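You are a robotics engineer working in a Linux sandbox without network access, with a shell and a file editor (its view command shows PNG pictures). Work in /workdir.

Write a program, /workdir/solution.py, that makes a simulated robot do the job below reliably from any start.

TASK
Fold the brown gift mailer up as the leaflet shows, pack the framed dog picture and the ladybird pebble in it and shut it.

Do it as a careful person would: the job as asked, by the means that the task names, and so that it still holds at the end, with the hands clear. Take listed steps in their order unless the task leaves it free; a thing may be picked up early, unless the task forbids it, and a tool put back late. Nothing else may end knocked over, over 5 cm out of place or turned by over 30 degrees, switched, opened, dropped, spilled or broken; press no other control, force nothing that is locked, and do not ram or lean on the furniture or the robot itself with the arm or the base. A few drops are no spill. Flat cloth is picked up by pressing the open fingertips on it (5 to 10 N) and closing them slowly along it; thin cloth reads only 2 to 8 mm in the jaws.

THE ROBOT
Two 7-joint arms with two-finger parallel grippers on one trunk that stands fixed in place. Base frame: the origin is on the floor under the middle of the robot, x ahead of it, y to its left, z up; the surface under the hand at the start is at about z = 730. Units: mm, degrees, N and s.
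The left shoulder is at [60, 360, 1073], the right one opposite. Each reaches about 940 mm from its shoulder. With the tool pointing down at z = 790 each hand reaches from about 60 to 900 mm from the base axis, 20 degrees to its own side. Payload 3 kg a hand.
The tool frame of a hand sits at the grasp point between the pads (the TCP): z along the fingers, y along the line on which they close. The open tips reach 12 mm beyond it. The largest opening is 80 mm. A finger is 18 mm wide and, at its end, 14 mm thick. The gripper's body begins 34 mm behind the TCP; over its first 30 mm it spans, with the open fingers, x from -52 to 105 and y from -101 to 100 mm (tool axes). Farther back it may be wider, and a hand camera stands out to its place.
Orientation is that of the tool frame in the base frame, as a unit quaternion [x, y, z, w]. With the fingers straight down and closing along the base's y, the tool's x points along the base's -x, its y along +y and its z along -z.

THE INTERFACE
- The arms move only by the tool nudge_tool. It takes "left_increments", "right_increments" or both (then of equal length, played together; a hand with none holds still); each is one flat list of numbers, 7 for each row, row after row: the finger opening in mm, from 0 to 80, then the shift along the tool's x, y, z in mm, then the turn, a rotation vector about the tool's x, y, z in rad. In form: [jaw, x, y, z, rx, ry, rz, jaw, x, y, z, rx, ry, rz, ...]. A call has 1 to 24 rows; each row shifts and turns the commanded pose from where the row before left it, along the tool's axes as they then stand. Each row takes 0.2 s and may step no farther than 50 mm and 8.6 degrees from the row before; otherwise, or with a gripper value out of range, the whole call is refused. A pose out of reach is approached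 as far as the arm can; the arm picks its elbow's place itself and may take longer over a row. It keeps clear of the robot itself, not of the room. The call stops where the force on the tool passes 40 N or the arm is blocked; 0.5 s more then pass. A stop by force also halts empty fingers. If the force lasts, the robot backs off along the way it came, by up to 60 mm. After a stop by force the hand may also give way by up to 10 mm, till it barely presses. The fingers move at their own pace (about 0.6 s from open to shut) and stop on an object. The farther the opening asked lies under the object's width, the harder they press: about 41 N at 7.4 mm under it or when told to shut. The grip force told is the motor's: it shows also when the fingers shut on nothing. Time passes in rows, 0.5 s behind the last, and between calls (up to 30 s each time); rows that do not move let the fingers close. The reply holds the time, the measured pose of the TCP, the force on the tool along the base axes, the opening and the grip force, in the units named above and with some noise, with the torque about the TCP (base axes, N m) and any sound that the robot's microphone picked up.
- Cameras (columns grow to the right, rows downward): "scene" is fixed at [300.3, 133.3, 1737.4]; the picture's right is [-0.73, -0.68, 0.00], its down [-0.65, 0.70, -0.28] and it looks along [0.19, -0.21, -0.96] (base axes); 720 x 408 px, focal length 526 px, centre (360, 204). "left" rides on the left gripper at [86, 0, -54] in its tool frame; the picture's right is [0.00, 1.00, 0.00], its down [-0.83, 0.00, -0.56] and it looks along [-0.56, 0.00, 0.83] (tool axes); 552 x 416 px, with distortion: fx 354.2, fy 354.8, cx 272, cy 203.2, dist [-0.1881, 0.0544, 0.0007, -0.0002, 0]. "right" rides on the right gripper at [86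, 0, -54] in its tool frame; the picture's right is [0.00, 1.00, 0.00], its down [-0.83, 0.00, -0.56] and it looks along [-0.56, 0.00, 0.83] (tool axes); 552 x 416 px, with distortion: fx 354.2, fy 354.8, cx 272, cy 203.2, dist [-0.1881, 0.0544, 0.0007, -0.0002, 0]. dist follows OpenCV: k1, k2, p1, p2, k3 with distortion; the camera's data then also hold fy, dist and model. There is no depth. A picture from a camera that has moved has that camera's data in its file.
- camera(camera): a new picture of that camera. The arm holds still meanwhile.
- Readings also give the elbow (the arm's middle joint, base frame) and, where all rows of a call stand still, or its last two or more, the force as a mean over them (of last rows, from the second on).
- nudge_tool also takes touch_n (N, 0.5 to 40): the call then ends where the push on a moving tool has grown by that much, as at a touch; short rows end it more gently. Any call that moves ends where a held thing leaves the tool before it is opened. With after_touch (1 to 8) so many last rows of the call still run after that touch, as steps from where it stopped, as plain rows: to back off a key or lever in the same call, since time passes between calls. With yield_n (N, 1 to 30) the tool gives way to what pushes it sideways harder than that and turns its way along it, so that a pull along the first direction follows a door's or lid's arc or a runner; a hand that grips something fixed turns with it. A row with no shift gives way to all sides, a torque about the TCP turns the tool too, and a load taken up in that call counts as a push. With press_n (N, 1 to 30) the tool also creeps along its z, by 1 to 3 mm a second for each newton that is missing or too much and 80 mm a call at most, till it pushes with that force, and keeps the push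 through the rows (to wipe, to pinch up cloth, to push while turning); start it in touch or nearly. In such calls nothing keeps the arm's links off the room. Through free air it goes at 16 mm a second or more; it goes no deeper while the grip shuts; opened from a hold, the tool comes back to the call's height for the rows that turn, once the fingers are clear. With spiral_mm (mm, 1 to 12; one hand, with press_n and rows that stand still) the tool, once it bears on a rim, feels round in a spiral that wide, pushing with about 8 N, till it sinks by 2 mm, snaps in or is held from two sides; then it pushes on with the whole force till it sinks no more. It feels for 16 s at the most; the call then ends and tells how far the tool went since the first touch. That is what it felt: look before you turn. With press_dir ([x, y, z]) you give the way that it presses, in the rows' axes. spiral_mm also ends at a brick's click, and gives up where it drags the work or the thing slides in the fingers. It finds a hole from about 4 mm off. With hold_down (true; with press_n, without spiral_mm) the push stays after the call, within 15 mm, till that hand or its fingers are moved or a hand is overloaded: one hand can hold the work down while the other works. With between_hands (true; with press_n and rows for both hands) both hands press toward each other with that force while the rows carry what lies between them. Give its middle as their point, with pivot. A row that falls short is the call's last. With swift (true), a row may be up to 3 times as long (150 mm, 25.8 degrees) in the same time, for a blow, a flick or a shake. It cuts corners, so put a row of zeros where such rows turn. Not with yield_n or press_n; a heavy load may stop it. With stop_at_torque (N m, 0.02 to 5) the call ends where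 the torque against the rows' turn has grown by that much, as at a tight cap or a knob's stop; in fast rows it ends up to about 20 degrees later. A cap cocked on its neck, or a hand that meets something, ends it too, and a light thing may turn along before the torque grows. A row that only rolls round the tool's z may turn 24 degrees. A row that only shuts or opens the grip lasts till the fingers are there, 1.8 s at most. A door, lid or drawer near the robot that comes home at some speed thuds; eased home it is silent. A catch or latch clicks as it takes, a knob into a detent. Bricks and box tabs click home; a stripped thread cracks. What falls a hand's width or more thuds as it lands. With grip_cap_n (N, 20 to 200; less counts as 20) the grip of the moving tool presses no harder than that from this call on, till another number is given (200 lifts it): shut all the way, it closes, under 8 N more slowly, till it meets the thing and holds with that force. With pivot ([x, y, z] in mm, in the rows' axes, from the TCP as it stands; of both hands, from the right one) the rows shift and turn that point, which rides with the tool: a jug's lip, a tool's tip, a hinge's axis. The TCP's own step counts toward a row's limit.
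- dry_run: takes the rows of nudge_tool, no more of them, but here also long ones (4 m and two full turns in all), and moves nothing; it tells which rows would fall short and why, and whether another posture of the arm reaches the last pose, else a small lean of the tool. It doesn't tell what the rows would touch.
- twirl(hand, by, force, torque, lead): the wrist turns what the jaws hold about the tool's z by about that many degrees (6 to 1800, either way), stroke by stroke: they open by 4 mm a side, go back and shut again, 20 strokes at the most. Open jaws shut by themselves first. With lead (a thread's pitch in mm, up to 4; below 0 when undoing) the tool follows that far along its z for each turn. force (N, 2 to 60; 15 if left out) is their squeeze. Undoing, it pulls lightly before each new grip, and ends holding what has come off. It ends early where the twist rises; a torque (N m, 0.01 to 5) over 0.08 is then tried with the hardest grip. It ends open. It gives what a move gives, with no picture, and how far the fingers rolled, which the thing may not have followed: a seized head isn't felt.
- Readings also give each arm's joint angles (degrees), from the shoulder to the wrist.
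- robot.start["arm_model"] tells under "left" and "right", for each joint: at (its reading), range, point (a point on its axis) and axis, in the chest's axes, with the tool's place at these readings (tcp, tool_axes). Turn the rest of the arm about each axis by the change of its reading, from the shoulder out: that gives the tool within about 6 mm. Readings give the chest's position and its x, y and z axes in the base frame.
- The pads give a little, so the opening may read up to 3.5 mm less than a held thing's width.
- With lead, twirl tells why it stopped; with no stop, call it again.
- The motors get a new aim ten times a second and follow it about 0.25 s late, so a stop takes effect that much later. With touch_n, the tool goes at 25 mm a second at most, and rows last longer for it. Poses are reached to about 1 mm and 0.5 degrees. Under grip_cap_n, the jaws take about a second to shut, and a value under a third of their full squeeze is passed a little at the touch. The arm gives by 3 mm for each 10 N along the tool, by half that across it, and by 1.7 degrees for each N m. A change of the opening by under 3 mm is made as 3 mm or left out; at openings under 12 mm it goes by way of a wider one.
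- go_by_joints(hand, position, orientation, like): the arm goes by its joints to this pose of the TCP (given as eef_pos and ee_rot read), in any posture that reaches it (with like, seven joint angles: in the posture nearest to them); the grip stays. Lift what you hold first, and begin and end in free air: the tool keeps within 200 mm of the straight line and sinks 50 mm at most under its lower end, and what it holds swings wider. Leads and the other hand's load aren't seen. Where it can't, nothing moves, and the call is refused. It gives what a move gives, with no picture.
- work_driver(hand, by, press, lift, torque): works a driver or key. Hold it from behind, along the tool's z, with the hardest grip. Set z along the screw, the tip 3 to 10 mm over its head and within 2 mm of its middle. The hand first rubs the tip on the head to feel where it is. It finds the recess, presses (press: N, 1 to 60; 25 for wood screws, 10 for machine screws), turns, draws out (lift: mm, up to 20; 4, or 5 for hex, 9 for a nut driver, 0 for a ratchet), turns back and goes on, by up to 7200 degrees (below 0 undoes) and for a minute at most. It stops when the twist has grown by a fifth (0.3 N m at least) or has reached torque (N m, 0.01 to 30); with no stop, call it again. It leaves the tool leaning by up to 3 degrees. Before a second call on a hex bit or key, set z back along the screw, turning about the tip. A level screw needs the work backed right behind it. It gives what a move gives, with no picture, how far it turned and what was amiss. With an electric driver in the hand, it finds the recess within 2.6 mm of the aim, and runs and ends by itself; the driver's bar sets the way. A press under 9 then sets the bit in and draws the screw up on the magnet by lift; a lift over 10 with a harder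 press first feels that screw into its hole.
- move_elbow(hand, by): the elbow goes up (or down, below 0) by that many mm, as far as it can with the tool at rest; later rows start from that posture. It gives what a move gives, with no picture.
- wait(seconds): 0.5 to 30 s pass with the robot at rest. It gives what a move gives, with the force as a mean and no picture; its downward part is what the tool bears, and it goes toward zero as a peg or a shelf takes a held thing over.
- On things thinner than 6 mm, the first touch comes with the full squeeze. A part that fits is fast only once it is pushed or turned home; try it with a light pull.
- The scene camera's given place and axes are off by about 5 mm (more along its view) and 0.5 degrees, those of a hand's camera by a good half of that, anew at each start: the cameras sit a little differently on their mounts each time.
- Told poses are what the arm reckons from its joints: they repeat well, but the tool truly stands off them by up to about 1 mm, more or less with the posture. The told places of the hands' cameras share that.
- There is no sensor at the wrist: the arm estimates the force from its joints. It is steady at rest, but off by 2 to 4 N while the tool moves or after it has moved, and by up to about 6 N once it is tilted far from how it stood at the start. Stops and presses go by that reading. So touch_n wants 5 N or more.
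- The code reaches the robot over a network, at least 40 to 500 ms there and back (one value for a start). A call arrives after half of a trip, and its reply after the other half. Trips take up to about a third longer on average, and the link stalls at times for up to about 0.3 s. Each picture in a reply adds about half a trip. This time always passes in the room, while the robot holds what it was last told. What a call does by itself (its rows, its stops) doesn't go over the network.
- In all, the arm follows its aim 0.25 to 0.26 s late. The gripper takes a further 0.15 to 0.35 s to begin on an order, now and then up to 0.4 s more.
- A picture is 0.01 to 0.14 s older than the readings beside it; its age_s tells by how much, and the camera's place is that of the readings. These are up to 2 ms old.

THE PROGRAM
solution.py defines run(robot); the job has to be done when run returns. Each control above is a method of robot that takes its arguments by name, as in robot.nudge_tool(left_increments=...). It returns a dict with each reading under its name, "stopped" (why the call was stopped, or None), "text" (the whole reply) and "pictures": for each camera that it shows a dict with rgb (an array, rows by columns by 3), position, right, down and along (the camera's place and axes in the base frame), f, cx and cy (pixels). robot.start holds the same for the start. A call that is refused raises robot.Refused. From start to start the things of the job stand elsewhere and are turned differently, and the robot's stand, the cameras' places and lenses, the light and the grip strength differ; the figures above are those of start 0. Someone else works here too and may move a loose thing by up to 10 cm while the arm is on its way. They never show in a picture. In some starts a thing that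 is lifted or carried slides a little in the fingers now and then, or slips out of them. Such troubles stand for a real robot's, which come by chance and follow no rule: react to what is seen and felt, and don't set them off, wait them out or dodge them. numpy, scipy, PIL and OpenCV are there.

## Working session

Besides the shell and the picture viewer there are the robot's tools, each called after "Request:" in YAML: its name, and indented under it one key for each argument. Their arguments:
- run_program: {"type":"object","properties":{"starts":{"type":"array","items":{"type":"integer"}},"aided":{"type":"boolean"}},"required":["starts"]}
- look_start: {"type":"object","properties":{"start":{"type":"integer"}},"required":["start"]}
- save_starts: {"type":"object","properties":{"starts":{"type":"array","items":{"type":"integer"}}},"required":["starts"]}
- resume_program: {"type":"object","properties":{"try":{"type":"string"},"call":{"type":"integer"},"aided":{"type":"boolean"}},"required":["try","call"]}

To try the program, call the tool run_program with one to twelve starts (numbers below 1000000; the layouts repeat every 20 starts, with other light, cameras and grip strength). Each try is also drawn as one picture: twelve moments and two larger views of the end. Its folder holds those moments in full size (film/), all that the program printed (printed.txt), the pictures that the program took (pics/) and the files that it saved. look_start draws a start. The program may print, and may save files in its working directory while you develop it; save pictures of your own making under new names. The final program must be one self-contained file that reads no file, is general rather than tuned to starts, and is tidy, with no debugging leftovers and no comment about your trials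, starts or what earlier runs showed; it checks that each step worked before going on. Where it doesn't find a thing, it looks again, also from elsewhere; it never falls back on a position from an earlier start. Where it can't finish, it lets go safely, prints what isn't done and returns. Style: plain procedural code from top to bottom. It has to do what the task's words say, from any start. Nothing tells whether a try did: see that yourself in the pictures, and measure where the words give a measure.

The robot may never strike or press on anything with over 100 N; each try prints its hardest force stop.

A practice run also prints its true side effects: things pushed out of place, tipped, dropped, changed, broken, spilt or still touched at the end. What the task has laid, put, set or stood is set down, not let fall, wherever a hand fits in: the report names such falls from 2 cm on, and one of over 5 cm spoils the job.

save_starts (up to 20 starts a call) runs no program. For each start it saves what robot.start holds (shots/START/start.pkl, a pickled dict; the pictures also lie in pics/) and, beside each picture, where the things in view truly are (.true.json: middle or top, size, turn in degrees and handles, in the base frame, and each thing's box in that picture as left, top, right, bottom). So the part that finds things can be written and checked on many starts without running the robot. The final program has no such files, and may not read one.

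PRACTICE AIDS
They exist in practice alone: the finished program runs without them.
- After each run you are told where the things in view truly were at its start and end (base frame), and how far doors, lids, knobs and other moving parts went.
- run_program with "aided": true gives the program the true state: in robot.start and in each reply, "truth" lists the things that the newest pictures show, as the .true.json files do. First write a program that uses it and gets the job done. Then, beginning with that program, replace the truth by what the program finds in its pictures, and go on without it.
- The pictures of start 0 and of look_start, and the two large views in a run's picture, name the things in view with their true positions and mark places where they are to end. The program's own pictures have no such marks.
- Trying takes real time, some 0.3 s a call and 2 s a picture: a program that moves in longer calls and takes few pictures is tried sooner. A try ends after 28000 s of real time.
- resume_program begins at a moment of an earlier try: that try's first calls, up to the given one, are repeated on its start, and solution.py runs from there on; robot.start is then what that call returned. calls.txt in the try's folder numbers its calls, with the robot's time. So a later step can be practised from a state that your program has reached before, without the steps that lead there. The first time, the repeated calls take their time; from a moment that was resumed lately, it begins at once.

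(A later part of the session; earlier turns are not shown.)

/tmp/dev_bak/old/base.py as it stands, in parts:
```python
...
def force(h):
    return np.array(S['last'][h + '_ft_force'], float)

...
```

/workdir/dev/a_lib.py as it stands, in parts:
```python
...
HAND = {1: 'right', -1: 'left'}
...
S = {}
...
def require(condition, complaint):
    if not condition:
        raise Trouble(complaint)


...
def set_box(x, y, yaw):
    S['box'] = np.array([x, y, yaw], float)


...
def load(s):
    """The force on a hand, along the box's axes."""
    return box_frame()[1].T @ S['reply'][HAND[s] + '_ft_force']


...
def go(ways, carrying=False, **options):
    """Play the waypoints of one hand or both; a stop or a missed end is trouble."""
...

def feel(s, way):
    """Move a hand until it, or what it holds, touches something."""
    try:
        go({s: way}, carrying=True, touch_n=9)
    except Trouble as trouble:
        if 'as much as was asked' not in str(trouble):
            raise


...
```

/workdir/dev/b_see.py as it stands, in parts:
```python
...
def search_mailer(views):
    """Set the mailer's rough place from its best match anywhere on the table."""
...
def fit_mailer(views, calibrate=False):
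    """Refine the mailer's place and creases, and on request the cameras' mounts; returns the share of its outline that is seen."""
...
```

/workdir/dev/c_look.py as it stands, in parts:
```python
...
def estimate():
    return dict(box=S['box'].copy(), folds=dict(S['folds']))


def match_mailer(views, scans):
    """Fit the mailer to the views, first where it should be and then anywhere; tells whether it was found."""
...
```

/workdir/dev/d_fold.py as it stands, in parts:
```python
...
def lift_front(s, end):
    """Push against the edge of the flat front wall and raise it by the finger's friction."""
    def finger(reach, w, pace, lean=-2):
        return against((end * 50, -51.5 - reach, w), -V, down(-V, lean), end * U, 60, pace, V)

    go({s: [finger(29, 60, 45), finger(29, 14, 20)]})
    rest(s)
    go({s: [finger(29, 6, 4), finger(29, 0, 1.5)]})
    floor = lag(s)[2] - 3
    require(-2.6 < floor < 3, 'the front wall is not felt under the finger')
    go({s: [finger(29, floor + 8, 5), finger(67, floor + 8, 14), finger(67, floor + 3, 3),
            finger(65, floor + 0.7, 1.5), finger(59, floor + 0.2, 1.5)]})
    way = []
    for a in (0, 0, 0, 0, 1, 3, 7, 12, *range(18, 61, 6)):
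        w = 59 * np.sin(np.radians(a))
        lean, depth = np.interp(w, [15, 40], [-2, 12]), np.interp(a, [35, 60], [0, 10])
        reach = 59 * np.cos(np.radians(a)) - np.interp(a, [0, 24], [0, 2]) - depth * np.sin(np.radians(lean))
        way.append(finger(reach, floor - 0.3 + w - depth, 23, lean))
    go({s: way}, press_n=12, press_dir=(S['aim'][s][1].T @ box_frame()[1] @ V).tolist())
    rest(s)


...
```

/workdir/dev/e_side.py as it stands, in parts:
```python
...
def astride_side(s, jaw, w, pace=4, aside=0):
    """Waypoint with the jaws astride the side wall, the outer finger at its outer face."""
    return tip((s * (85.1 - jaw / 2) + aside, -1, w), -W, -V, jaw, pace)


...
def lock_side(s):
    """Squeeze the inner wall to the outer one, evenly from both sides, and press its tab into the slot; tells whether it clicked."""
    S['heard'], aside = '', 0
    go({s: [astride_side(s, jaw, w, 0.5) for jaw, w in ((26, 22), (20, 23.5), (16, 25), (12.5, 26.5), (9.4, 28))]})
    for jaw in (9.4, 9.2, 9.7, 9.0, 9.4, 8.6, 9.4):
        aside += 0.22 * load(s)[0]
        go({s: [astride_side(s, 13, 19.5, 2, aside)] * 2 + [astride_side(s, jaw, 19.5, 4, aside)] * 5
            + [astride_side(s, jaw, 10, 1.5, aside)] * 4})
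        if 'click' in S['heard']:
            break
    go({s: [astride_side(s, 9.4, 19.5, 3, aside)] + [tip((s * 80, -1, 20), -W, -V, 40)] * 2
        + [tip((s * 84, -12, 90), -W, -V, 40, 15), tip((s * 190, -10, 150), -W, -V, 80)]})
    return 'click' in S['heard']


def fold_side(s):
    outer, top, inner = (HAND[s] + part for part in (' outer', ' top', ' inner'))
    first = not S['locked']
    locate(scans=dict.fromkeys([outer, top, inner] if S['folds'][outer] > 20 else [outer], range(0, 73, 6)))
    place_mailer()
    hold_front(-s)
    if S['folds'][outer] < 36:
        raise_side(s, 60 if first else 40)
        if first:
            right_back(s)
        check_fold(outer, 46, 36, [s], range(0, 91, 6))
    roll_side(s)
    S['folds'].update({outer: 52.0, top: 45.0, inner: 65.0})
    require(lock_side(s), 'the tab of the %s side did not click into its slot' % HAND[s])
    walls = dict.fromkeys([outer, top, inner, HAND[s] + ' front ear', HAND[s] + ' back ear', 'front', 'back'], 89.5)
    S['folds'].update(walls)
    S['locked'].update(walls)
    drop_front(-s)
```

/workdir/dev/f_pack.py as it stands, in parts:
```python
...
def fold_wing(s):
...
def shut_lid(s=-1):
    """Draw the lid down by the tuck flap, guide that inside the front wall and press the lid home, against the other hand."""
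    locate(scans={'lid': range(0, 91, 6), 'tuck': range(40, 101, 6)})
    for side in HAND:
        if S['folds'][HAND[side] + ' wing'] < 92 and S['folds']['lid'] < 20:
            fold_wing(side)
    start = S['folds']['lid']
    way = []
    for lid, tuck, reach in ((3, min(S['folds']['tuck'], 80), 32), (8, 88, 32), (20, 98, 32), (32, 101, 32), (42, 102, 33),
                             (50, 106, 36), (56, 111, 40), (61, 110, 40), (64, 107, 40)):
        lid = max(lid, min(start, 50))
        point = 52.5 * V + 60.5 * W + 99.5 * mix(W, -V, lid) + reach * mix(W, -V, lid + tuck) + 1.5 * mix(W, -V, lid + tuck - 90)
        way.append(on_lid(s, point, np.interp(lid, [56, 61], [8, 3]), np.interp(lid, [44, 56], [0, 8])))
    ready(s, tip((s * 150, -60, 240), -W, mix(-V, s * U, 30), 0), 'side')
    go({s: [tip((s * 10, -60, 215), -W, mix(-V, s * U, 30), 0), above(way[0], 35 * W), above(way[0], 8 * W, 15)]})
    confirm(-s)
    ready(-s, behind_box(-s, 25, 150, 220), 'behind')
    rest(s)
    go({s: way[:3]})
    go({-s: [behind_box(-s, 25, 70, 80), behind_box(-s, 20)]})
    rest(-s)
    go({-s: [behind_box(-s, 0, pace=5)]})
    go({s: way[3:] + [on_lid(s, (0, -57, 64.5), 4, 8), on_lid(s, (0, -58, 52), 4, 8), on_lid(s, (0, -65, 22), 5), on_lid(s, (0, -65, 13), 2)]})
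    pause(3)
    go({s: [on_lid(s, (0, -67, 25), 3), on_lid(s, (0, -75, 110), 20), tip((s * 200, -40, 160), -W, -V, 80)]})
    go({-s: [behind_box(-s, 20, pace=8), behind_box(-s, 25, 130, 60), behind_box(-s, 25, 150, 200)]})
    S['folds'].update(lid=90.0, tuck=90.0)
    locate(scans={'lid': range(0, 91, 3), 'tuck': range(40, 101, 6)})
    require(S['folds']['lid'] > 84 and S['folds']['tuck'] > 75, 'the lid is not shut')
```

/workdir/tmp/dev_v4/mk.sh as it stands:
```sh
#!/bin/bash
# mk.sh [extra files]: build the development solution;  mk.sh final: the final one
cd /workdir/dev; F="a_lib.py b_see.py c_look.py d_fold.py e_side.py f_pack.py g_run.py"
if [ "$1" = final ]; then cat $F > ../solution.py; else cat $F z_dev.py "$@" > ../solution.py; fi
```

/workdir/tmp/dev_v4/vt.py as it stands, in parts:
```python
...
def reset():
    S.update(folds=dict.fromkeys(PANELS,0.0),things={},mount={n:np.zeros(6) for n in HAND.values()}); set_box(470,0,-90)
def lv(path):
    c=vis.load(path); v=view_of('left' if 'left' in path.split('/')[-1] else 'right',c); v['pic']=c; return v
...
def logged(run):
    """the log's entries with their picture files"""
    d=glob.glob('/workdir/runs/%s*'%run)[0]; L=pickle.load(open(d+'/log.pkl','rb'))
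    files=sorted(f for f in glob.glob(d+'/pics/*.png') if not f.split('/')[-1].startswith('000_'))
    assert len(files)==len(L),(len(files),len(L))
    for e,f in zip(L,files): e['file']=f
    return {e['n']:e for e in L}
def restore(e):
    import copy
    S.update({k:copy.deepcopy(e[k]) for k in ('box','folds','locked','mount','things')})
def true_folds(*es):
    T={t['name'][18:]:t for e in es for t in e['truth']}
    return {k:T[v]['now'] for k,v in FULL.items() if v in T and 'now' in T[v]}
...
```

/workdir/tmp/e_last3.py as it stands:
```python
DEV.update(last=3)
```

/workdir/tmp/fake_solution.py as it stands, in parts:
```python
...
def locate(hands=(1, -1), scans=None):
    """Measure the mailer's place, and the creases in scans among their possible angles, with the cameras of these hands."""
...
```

View /workdir/tmp/m.png

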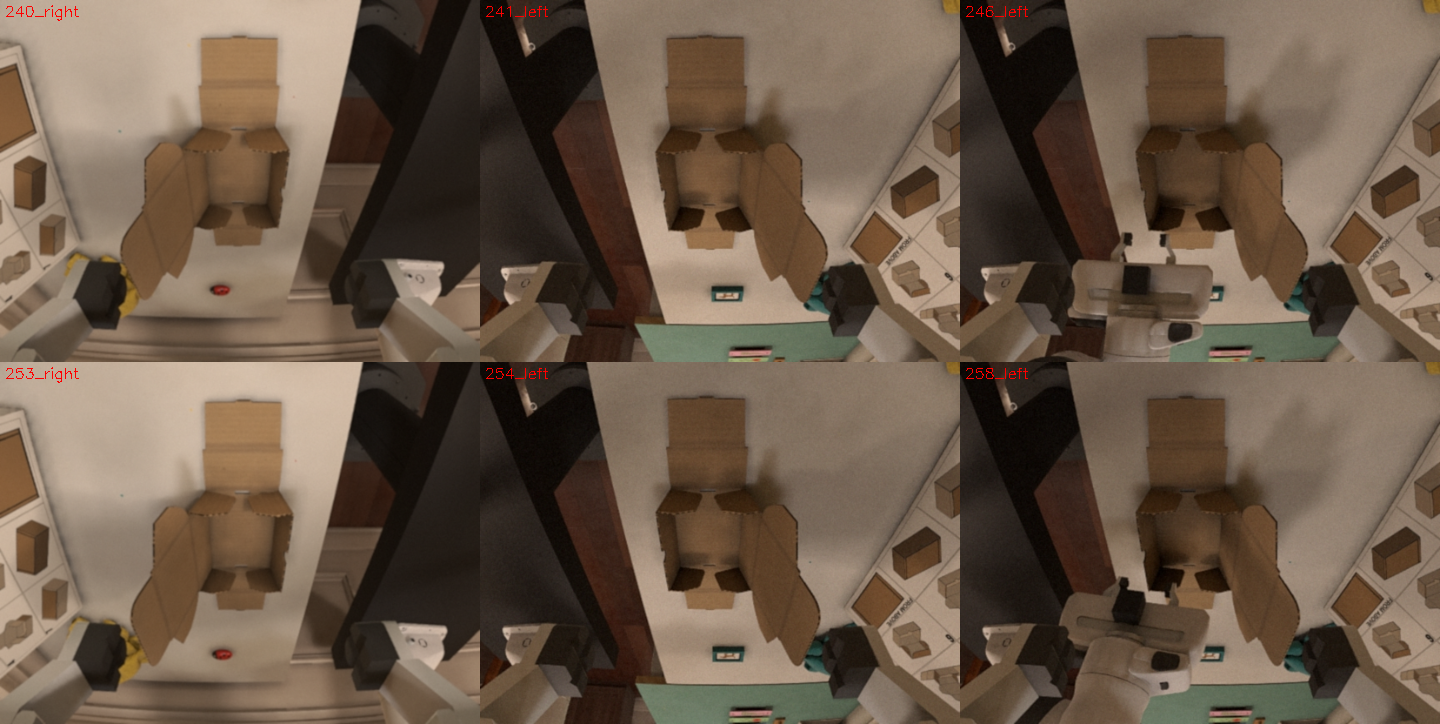

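```bash
cd /workdir/dev; cat vt.py; sed -n 1,200p b_see.py
```

```text
"""Offline vision helpers: exec the library and load logged pictures."""
import sys,glob,pickle,json,time,numpy as np,cv2
import vis
from model import layouts
exec(open('/workdir/dev/a_lib.py').read()+open('/workdir/dev/b_see.py').read())
np.set_printoptions(precision=1, suppress=True, linewidth=170)
def reset():
    S.update(folds=dict.fromkeys(PANELS,0.0),things={},mount={n:np.zeros(6) for n in HAND.values()}); set_box(470,0,-90)
def lv(path):
    c=vis.load(path); v=view_of('left' if 'left' in path.split('/')[-1] else 'right',c); v['pic']=c; return v
def shown(v):
    p=v['pic']; K=np.array([[p['f'],0,p['cx']],[0,p['fy'],p['cy']],[0,0,1]])
    g=cv2.initUndistortRectifyMap(K,p['dist'],None,v['lens'],(660,480),cv2.CV_32FC1)
    return np.ascontiguousarray(cv2.remap(p['rgb'],*g,cv2.INTER_LINEAR)[:,:,::-1])
def draw(v,k=1):
    im=cv2.resize(shown(v),None,fx=k,fy=k,interpolation=cv2.INTER_CUBIC)
    for q in silhouette(v)[2]: cv2.circle(im,tuple(np.round(((q+.5)*k-.5)*16).astype(int)),16,(255,0,0),-1,cv2.LINE_AA,4)
    for q in find_edges(v,3)[0][3]: cv2.circle(im,tuple(np.round(((q+.5)*k-.5)*16).astype(int)),12,(0,255,0),-1,cv2.LINE_AA,4)
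    return im
CEN={'':(0,0),'front wall':(0,-81),'back wall':(0,81),'lid':(0,161),'tuck flap':(0,236)}
def flat_truth(things):
    """sub-mm pose of the flat blank from the rounded part centres"""
    T={t['name'][18:]:t for t in things if t['name'].startswith('brown') and 'centre' in t}
    if '' not in T: return None
    ref=dict(CEN)
    for s,n in HAND.items():
        for k,(u,v) in {'outer wall':(113,0),'wall top':(146,0),'inner wall':(177.6,0),'front ear':(102.4,-79.7),'back ear':(102.4,79.7),'lid wing':(93.3,160.2)}.items(): ref[n+' '+k]=(s*u,v)
    ks=[k for k in ref if k in T and abs(T[k]['centre'][2]-731)<1.5]
    A=np.array([ref[k] for k in ks],float); B=np.array([T[k]['centre'][:2] for k in ks],float)
    f=lambda b:(b[:2]+A@turn(W,b[2])[:2,:2].T-B).ravel()
    r=least_squares(f,[*T['']['centre'][:2],T['']['yaw']]); return r.x,np.abs(r.fun).max()
FULL={'front':'front wall','back':'back wall','lid':'lid','tuck':'tuck flap',**{h+' '+a:h+' '+b for h in ('left','right') for a,b in (('front ear','front ear'),('back ear','back ear'),('outer','outer wall'),('top','wall top'),('inner','inner wall'),('wing','lid wing'))}}
def logged(run):
    """the log's entries with their picture files"""
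    d=glob.glob('/workdir/runs/%s*'%run)[0]; L=pickle.load(open(d+'/log.pkl','rb'))
    files=sorted(f for f in glob.glob(d+'/pics/*.png') if not f.split('/')[-1].startswith('000_'))
    assert len(files)==len(L),(len(files),len(L))
    for e,f in zip(L,files): e['file']=f
    return {e['n']:e for e in L}
def restore(e):
    import copy
    S.update({k:copy.deepcopy(e[k]) for k in ('box','folds','locked','mount','things')})
def true_folds(*es):
    T={t['name'][18:]:t for e in es for t in e['truth']}
    return {k:T[v]['now'] for k,v in FULL.items() if v in T and 'now' in T[v]}
def cardmap(v): return cv2.cvtColor(((v['card']+1)*127).astype(np.uint8),cv2.COLOR_GRAY2BGR)


# ---------------------------------------------------------------- the mailer's shape
# Box frame: origin under the middle of the base, u to the right, v toward the lid, w up.

def both_sides(half):
    return half + [(-u, v) for u, v in half[::-1]]


def blank():
    """Each panel's parent, a point of its crease, the crease's axis and its outline in the flat blank."""
    panels = {
        'base': (None, (0, 0), U, both_sides([(83, -51.5), (83, 51.5)])),
        'front': ('base', (0, -51.5), -U, both_sides([(81, -110.5), (81, -51.5)])),
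        'back': ('base', (0, 51.5), U, both_sides([(81, 51.5), (81, 110.5)])),
        'lid': ('back', (0, 110.5), U, both_sides([(72, 110.5), (72, 210)])),
        'tuck': ('lid', (0, 210), U, both_sides([(67, 210), (67, 243), (62, 256), (49, 261)])),
    }
    for s, side in HAND.items():
        for name, parent, crease, outline in (
                ('front ear', 'front', 80, [(80, -54), (128, -54), (128, -92), (103, -107), (80, -108)]),
                ('back ear', 'back', 80, [(80, 54), (128, 54), (128, 92), (103, 107), (80, 108)]),
                ('outer', 'base', 83, [(83, -52.5), (142, -52.5), (142, 52.5), (83, 52.5)]),
                ('top', side + ' outer', 142, [(142, -50), (148.6, -50), (148.6, 50), (142, 50)]),
                ('inner', side + ' top', 148.6, [(148.6, -49), (206.5, -46), (206.5, 46), (148.6, 49)]),
                ('wing', 'lid', 72, [(72, 112), (100, 125), (115, 140), (122, 155), (122, 186), (72, 203)])):
            panels[side + ' ' + name] = (parent, (s * crease, 0), -s * V, [(s * u, v) for u, v in outline])
    return panels


PANELS = blank()


def panel_frames(box, folds):
    """For each panel the shift and turn that take it from the flat blank to its place in the room."""
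    frames = {None: box_frame(box)}
    for name, (parent, crease, axis, _) in PANELS.items():
        origin, frame = frames[parent]
        R, crease = turn(axis, folds[name]), np.array([*crease, 1.5])
        frames[name] = origin + frame @ (crease - R @ crease), frame @ R
    return frames


def faces(name):
    return [np.array([(u, v, w) for u, v in PANELS[name][3]]) for w in (0.0, 3.0)]


def slabs(box, folds):
    """The corners of each panel in the room."""
    frames = panel_frames(box, folds)
    return [frames[name][0] + np.vstack(faces(name)) @ frames[name][1].T for name in PANELS]


# ---------------------------------------------------------------- pictures

def view_of(name, picture):
    """A picture without distortion, as tints relative to the table's."""
    K = np.array([[picture['f'], 0, picture['cx']], [0, picture['fy'], picture['cy']], [0, 0, 1]])
    lens = np.array([[picture['f'], 0, 330], [0, picture['f'], 240], [0, 0, 1]])
    grid = cv2.initUndistortRectifyMap(K, np.array(picture['dist'], float), None, lens, (660, 480), cv2.CV_32FC1)
    rgb = cv2.GaussianBlur(np.asarray(picture['rgb'], np.float32), (0, 0), 0.7)
    r, g, b = cv2.split(np.log(cv2.remap(rgb, *grid, cv2.INTER_LINEAR, borderValue=(np.nan,) * 3) + 4))
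    light = (r + g + b) / 3
    table = light > np.nanpercentile(light, 60)
    table &= r - b < np.percentile((r - b)[table], 60)
    red, yellow, light = (channel - np.median(channel[table]) for channel in (r - g, g - b, light))
    card = np.clip((red + yellow - 0.24) / 0.1, -1, 1)
    card[(red > 0.6) | (yellow > 0.7) | (red < 0.02) | (light < -2)] = -1
    return dict(name=name, lens=lens, red=red, yellow=yellow, light=light, card=np.nan_to_num(card),
                position=np.array(picture['position'], float),
                axes=np.column_stack([picture[key] for key in ('right', 'down', 'along')]))


def photo(s):
    return view_of(HAND[s], S['robot'].camera(camera=HAND[s])['pictures'][HAND[s]])


def camera(view, mount=None):
    """Place and axes of a view's camera, corrected for how it sits on its mount."""
    mount = S['mount'][view['name']] if mount is None else mount
    return view['position'] + view['axes'] @ mount[:3], view['axes'] @ cv2.Rodrigues(np.radians(mount[3:]))[0]


def project(view, points, mount=None):
    position, frame = camera(view, mount)
    rays = (points - position) @ frame @ view['lens'].T
    return rays[..., :2] / np.maximum(rays[..., 2:], 20)


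def at_height(position, rays, w):
    """Where rays from a position meet the level plane that lies w over the table."""
    return position + rays * (TABLE + w - position[2]) / np.minimum(rays[..., 2:], -1e-3)


def unproject(view, pixels, w):
    position, frame = camera(view)
    return at_height(position, np.c_[pixels, np.ones(len(pixels))] @ np.linalg.inv(view['lens']).T @ frame.T, w)


def sample(image, pixels, outside=np.nan):
    pixels = pixels.astype(np.float32)
    return cv2.remap(image, pixels[..., 0], pixels[..., 1], cv2.INTER_LINEAR, borderValue=outside)


def hull(points):
    return cv2.convexHull(np.asarray(points, np.float32))[:, 0]


def fill(outlines, shape):
    mask = np.zeros(shape, np.uint8)
    for outline in outlines:
        cv2.fillConvexPoly(mask, np.round(hull(outline) * 16).astype(np.int32), 1, shift=4)
    return mask


def table_grid(cell):
    y, x = np.mgrid[-600:600:cell, 100:950:cell].astype(float)
    return np.dstack([x, y, np.full_like(x, TABLE)])


# ---------------------------------------------------------------- finding the mailer

def search_mailer(views):
    """Set the mailer's rough place from its best match anywhere on the table."""
    cell, half = 4, 90
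    grid = table_grid(cell)
    maps = [sample(view['card'], project(view, grid), 0) for view in views]
    best = -np.inf
    x, y, _ = S['box']
    for yaw in range(-180, 180, 4):
        corners = slabs((x, y, yaw), S['folds'])
        match = 0
        for view, seen in zip(views, maps):
            eye = camera(view)[0]
            shadows = [(at_height(eye, points - eye, 0)[:, :2] - (x, y)) / cell + half for points in corners]
            match = match + cv2.filter2D(seen, -1, fill(shadows, (2 * half + 1,) * 2), borderType=cv2.BORDER_CONSTANT)
        if match.max() > best:
            best = match.max()
            set_box(*grid.reshape(-1, 3)[match.argmax(), :2], yaw)


def scan_fold(views, name, angles):
    """The angle of a crease that best explains the card that is seen; where the views don't tell, its present one."""
    def match(angle):
        corners = slabs(S['box'], {**S['folds'], name: angle})
        seen = sum((fill([project(view, points) for points in corners], view['card'].shape) * view['card']).sum() for view in views)
        return seen - 1.5 * abs(angle - S['folds'][name])

    return float(max([S['folds'][name], *angles], key=match))


def silhouette(view):
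    """Points along the mailer's outline in a view: their panels, places in the blank, pixels and outward normals."""
    frames = panel_frames(S['box'], S['folds'])
    outlines = [hull(project(view, points)) for points in slabs(S['box'], S['folds'])]
    found = []
    for index, name in enumerate(PANELS):
        origin, frame = frames[name]
        for face in faces(name):
            for a, b in zip(face, np.roll(face, -1, axis=0)):
                steps = int(np.linalg.norm(b - a) / 6)
                places = np.linspace(a, b, steps + 1)[1:-1] if steps else np.empty((0, 3))
                first, last = project(view, origin + np.array([a, b]) @ frame.T)
                normal = unit([last[1] - first[1], first[0] - last[0]])
                normal *= np.sign(normal @ (first - outlines[index].mean(axis=0)))
                found += [(index, *place, *pixel, *normal) for place, pixel in zip(places, project(view, origin + places @ frame.T))]
    found = np.array(found)
    for outline in outlines:
        sides = np.roll(outline, -1, axis=0) - outline
        for step in (0.1, 5):
            offset = (found[:, 4:6] + step * found[:, 6:])[:, None] - outline
            found = found[(sides[:, 0] * offset[..., 1] < sides[:, 1] * offset[..., 0]).any(axis=1)]
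    return found[:, 0].astype(int), found[:, 1:4], found[:, 4:6], found[:, 6:]


def find_edges(view, reach):
    """The card's edges near the outline, as (view, panels, places, pixels, normals), and the share of it that they lie on."""
    panels, places, pixels, normals = silhouette(view)
    offsets = np.arange(-reach - 3, reach + 3.1, 0.5)
    lines = pixels[:, None] + offsets[:, None] * normals[:, None]
    along = normals[:, None, ::-1] * (1, -1)
    warmth = np.mean([sample(view['red'] + view['yellow'], lines + k * along) for k in (-1.5, 0, 1.5)], axis=0)
    windows = np.lib.stride_tricks.sliding_window_view(warmth, 13, axis=1)
    inside, outside = windows[..., :4].mean(axis=2), windows[..., -4:].mean(axis=2)
    drop = np.nan_to_num(windows[..., 3:6].mean(axis=2) - windows[..., 7:10].mean(axis=2))
    drop *= (inside > 0.24) & (inside < 0.95) & (inside - outside > 0.17) & (outside > -0.25)
    weights = drop ** 2 * (np.abs(np.arange(drop.shape[1]) - drop.argmax(axis=1)[:, None]) <= 3)
    shift = weights @ offsets[6:-6] / (weights.sum(axis=1) + 1e-9)
    good = drop.max(axis=1) > 0.1
    share = np.sum(good & (np.abs(shift) < 1.5)) / max(np.isfinite(warmth).all(axis=1).sum(), 40)
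    return (view, panels[good], places[good], (pixels + shift[:, None] * normals)[good], normals[good]), share


def trace_fold(views, name, angles):
    """Set a crease to the angle at which its panel's outline shows in the views; where it shows at none, leave it."""
    def edges(angle):
        S['folds'][name] = angle
        return sum(np.sum(find_edges(view, 3)[0][1] == list(PANELS).index(name)) for view in views)

    before, best = S['folds'][name], max(angles, key=edges)
```

```bash
cd /workdir/dev; cat > /workdir/tmp/t_stand.py <<'EOF'
import sys; sys.path.insert(0,'/workdir/dev')
from vt import *
src=open('/workdir/dev/c_look.py').read(); exec(src)
def prep(run,box):
    d=glob.glob('/workdir/runs/%s*'%run)[0]
    reset(); S['locked']=set()
    views=[lv(f) for f in sorted(f for f in glob.glob(d+'/pics/*.png') if '000_' not in f)[:4]]
    search_mailer(views); fit_mailer(views,True)
    set_box(*box); F=S['folds']; F.update(front=88.5,back=87.); F.update({n:92. for n in F if 'ear' in n})
    return d
def test(views,h):
    S['folds'].update({h+' outer':52.,h+' top':45.,h+' inner':65.})
    b=estimate()
    ok=match_mailer(views,dict.fromkeys([h+' outer',h+' top',h+' inner'],range(0,91,6)))
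    print('  seq ',ok,S['box'],[round(S['folds'][h+p]) for p in (' outer',' top',' inner')],round(S['folds']['front']),round(S['folds']['back']),round(fit_mailer(views),2))
    S.update(b); S['folds']=dict(S['folds']); S['folds'].update({h+' outer':89.5,h+' top':89.5,h+' inner':89.5})
    ok=match_mailer(views,dict.fromkeys([h+' outer',h+' top',h+' inner'],range(0,91,6)))
    print('  from locked',ok,S['box'],[round(S['folds'][h+p]) for p in (' outer',' top',' inner')],round(S['folds']['front']),round(S['folds']['back']),round(fit_mailer(views),2))
for run,names in (('067_start210',('286_right','287_left')),('067_start205',('297_right','298_left')),('067_start205',('318_right','319_left'))):
    d=prep(run,(440,0,-90)); print(run,names); test([lv(d+'/pics/%s.png'%n) for n in names],'left')
for run,n in (('065_start118',265),('065_start118',319),('063_start106',284)):
    L=logged(run); ks=[k for k in sorted(L) if k>n and L[k]['cam']!='scene'][:2]
    if len(ks)<2: continue
    restore(L[ks[0]]); print(run,ks,{k:round(v) for k,v in true_folds(*[L[k] for k in ks]).items() if k.startswith('right')})
    test([lv(L[k]['file']) for k in ks],'right')
EOF
python3 /workdir/tmp/t_stand.py; sed -n 200,250p b_see.py
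```

```text
067_start210 ('286_right', '287_left')
  seq  True [439.6   2.  -89.8] [92, 45, 65] 83 85 0.92
  from locked True [439.6   2.  -89.8] [90, 90, 90] 83 85 0.92
067_start205 ('297_right', '298_left')
  seq  True [439.4   1.3 -88.1] [92, 46, 65] 87 84 0.92
  from locked True [439.4   1.3 -88.1] [90, 90, 90] 87 84 0.92
067_start205 ('318_right', '319_left')
  seq  True [438.5  18.9 -87.9] [53, 53, 64] 80 85 0.89
  from locked True [438.5  18.6 -87.9] [96, 90, 90] 80 85 0.86
065_start118 [274, 275] {'right front ear': 88, 'right back ear': 88, 'right outer': 52, 'right top': 56, 'right inner': 62, 'right wing': 0}
  seq  True [439.8  -1.1 -88.5] [51, 58, 64] 88 90 0.81
  from locked True [439.8  -1.  -88.5] [51, 65, 87] 88 90 0.81
065_start118 [328, 329] {'right front ear': 88, 'right outer': 42, 'right top': -6, 'right inner': 64, 'right wing': -1}
  seq  True [445.    1.5 -86.2] [39, -3, 63] 88 90 0.68
  from locked True [445.    1.5 -86.2] [38, 0, 60] 88 90 0.68
063_start106 [293, 294] {'right back ear': 86, 'right outer': 52, 'right top': 32, 'right inner': 74, 'right wing': 0}
  seq  True [470.2  -4.7 -87.9] [52, 56, 65] 88 90 0.55
  from locked True [471.   -5.9 -87.9] [54, 72, 89] 88 90 0.5
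    before, best = S['folds'][name], max(angles, key=edges)
    S['folds'][name] = best if edges(best) > 10 else before


def fit_mailer(views, calibrate=False):
    """Refine the mailer's place and creases, and on request the cameras' mounts; returns the share of its outline that is seen."""
    folds = S['folds']
    free = [name for name, (parent, *_) in PANELS.items()
            if parent and max(folds[name], folds[parent]) > 8 and name not in S['locked'] and 'ear' not in name]
    start = np.r_[S['box'], 0, [folds[name] for name in free], np.zeros(12 * calibrate)]
    spread = np.r_[50, 50, 20, 0.5, [3] * len(free), [2.5, 2.5, 3, 0.25, 0.25, 0.25] * 2 * calibrate]

    def adopt(values):
        set_box(*values[:3])
        folds.update(zip(free, values[4:]))
        if calibrate:
            S['mount'] = dict(zip(HAND.values(), values[-12:].reshape(2, 6)))

    def misfit(values, edges):
        adopt(values)
        frames = panel_frames(S['box'], folds)
        origins, turns = (np.array([frames[name][k] for name in PANELS]) for k in (0, 1))
        gaps = [((project(view, origins[panels] + np.einsum('nij,nj->ni', turns[panels], places)) - pixels) * normals).sum(axis=1)
                for view, panels, places, pixels, normals in edges]
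        gaps = np.concatenate(gaps) - values[3]
        return np.r_[np.sign(gaps) * np.sqrt(np.log1p((gaps / softness) ** 2)), (values - start) / spread]

    values = start
    for reach, softness in ((12, 3), (8, 2), (4, 1), (3, 0.7)):
        adopt(values)
        values = least_squares(misfit, values, x_scale=spread, max_nfev=15, args=([find_edges(view, reach)[0] for view in views],)).x
    adopt(values)
    return np.mean([find_edges(view, 3)[1] for view in views])


def table_edge(views):
    """The x of the table's near edge: where the dark of the floor gives way to its light top."""
    grid = table_grid(4)[100:200, :110]
    light = np.concatenate([sample(view['light'], project(view, grid)) for view in views])
    rise = np.nan_to_num(light[:, 3:] - light[:, :-3]).clip(-1, 1).mean(axis=0)
    return grid[0, rise.argmax(), 0] + 6


# ---------------------------------------------------------------- finding the things

def patches(view, name):
    """The outlines of the patches that have the colour of the picture's frame or of the pebble's back."""
    mask = view['red'] < -0.25 if name == 'picture' else view['red'] > 0.7
    mask = cv2.morphologyEx(mask.astype(np.uint8), cv2.MORPH_CLOSE, np.ones((5, 5)))
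    outlines = cv2.findContours(mask, cv2.RETR_EXTERNAL, cv2.CHAIN_APPROX_SIMPLE)[0]
    return [hull(outline[:, 0]) for outline in outlines if cv2.contourArea(outline) > 100]
```

```bash
cd /workdir/dev; mkdir -p old/v8; cp *.py old/v8/; python3 - <<'EOF'
import re
def sub(f,a,b):
    t=open(f).read(); assert t.count(a)==1,(f,a,t.count(a)); open(f,'w').write(t.replace(a,b))
sub('d_fold.py',"for a in (0, 0, 0, 0, 1, 3, 7, 12, *range(18, 61, 6)):","for a in (0, 0, 0, 0, 1, 3, 7, *range(12, 73, 5)):")
sub('d_fold.py',"np.interp(a, [35, 60], [0, 10])","np.interp(a, [48, 72], [0, 10])")
sub('a_lib.py','''def feel(s, way):
    """Move a hand until it, or what it holds, touches something."""
    try:
        go({s: way}, carrying=True, touch_n=9)''','''def feel(s, way, force=9, carrying=True):
    """Move a hand until it, or what it holds, meets something with this force."""
    try:
        go({s: way}, carrying, touch_n=force)''')
sub('e_side.py','''        aside += 0.22 * load(s)[0]
        go({s: [astride_side(s, 13, 19.5, 2, aside)] * 2 + [astride_side(s, jaw, 19.5, 4, aside)] * 5
            + [astride_side(s, jaw, 10, 1.5, aside)] * 4})
        if 'click' in S['heard']:
            break
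''','''        last = 'click' in S['heard']
        aside += 0.22 * load(s)[0]
        feel(s, [astride_side(s, 13, 19.5, 2, aside)] * 2 + [astride_side(s, jaw, 19.5, 4, aside)] * 5
             + [astride_side(s, jaw, 10, 1.5, aside)] * 4, 25, carrying=False)
        if last:
            break
''')
sub('e_side.py','''else [outer], range(0, 73, 6)))
''','''else [outer], range(0, 91, 6)))
    stands = S['folds'][outer] > 80
''')
sub('e_side.py',"require(lock_side(s), 'the tab","require(lock_side(s) or stands, 'the tab")
sub('f_pack.py','''    locate(scans={'lid': range(0, 91, 6), 'tuck': range(40, 101, 6)})
    for side in HAND:
        if S['folds'][HAND[side] + ' wing'] < 92 and S['folds']['lid'] < 20:
            fold_wing(side)
''','''    wings = {side: HAND[side] + ' wing' for side in HAND}
    locate(scans={'lid': range(0, 91, 6), 'tuck': range(40, 101, 6), **dict.fromkeys(wings.values(), range(0, 97, 8))})
    for side, wing in wings.items():
        if S['folds'][wing] < 82 and S['folds']['lid'] < 20:
            fold_wing(side)
''')
EOF
./mk.sh /workdir/tmp/e_last3.py
```

```text
(no output)
```

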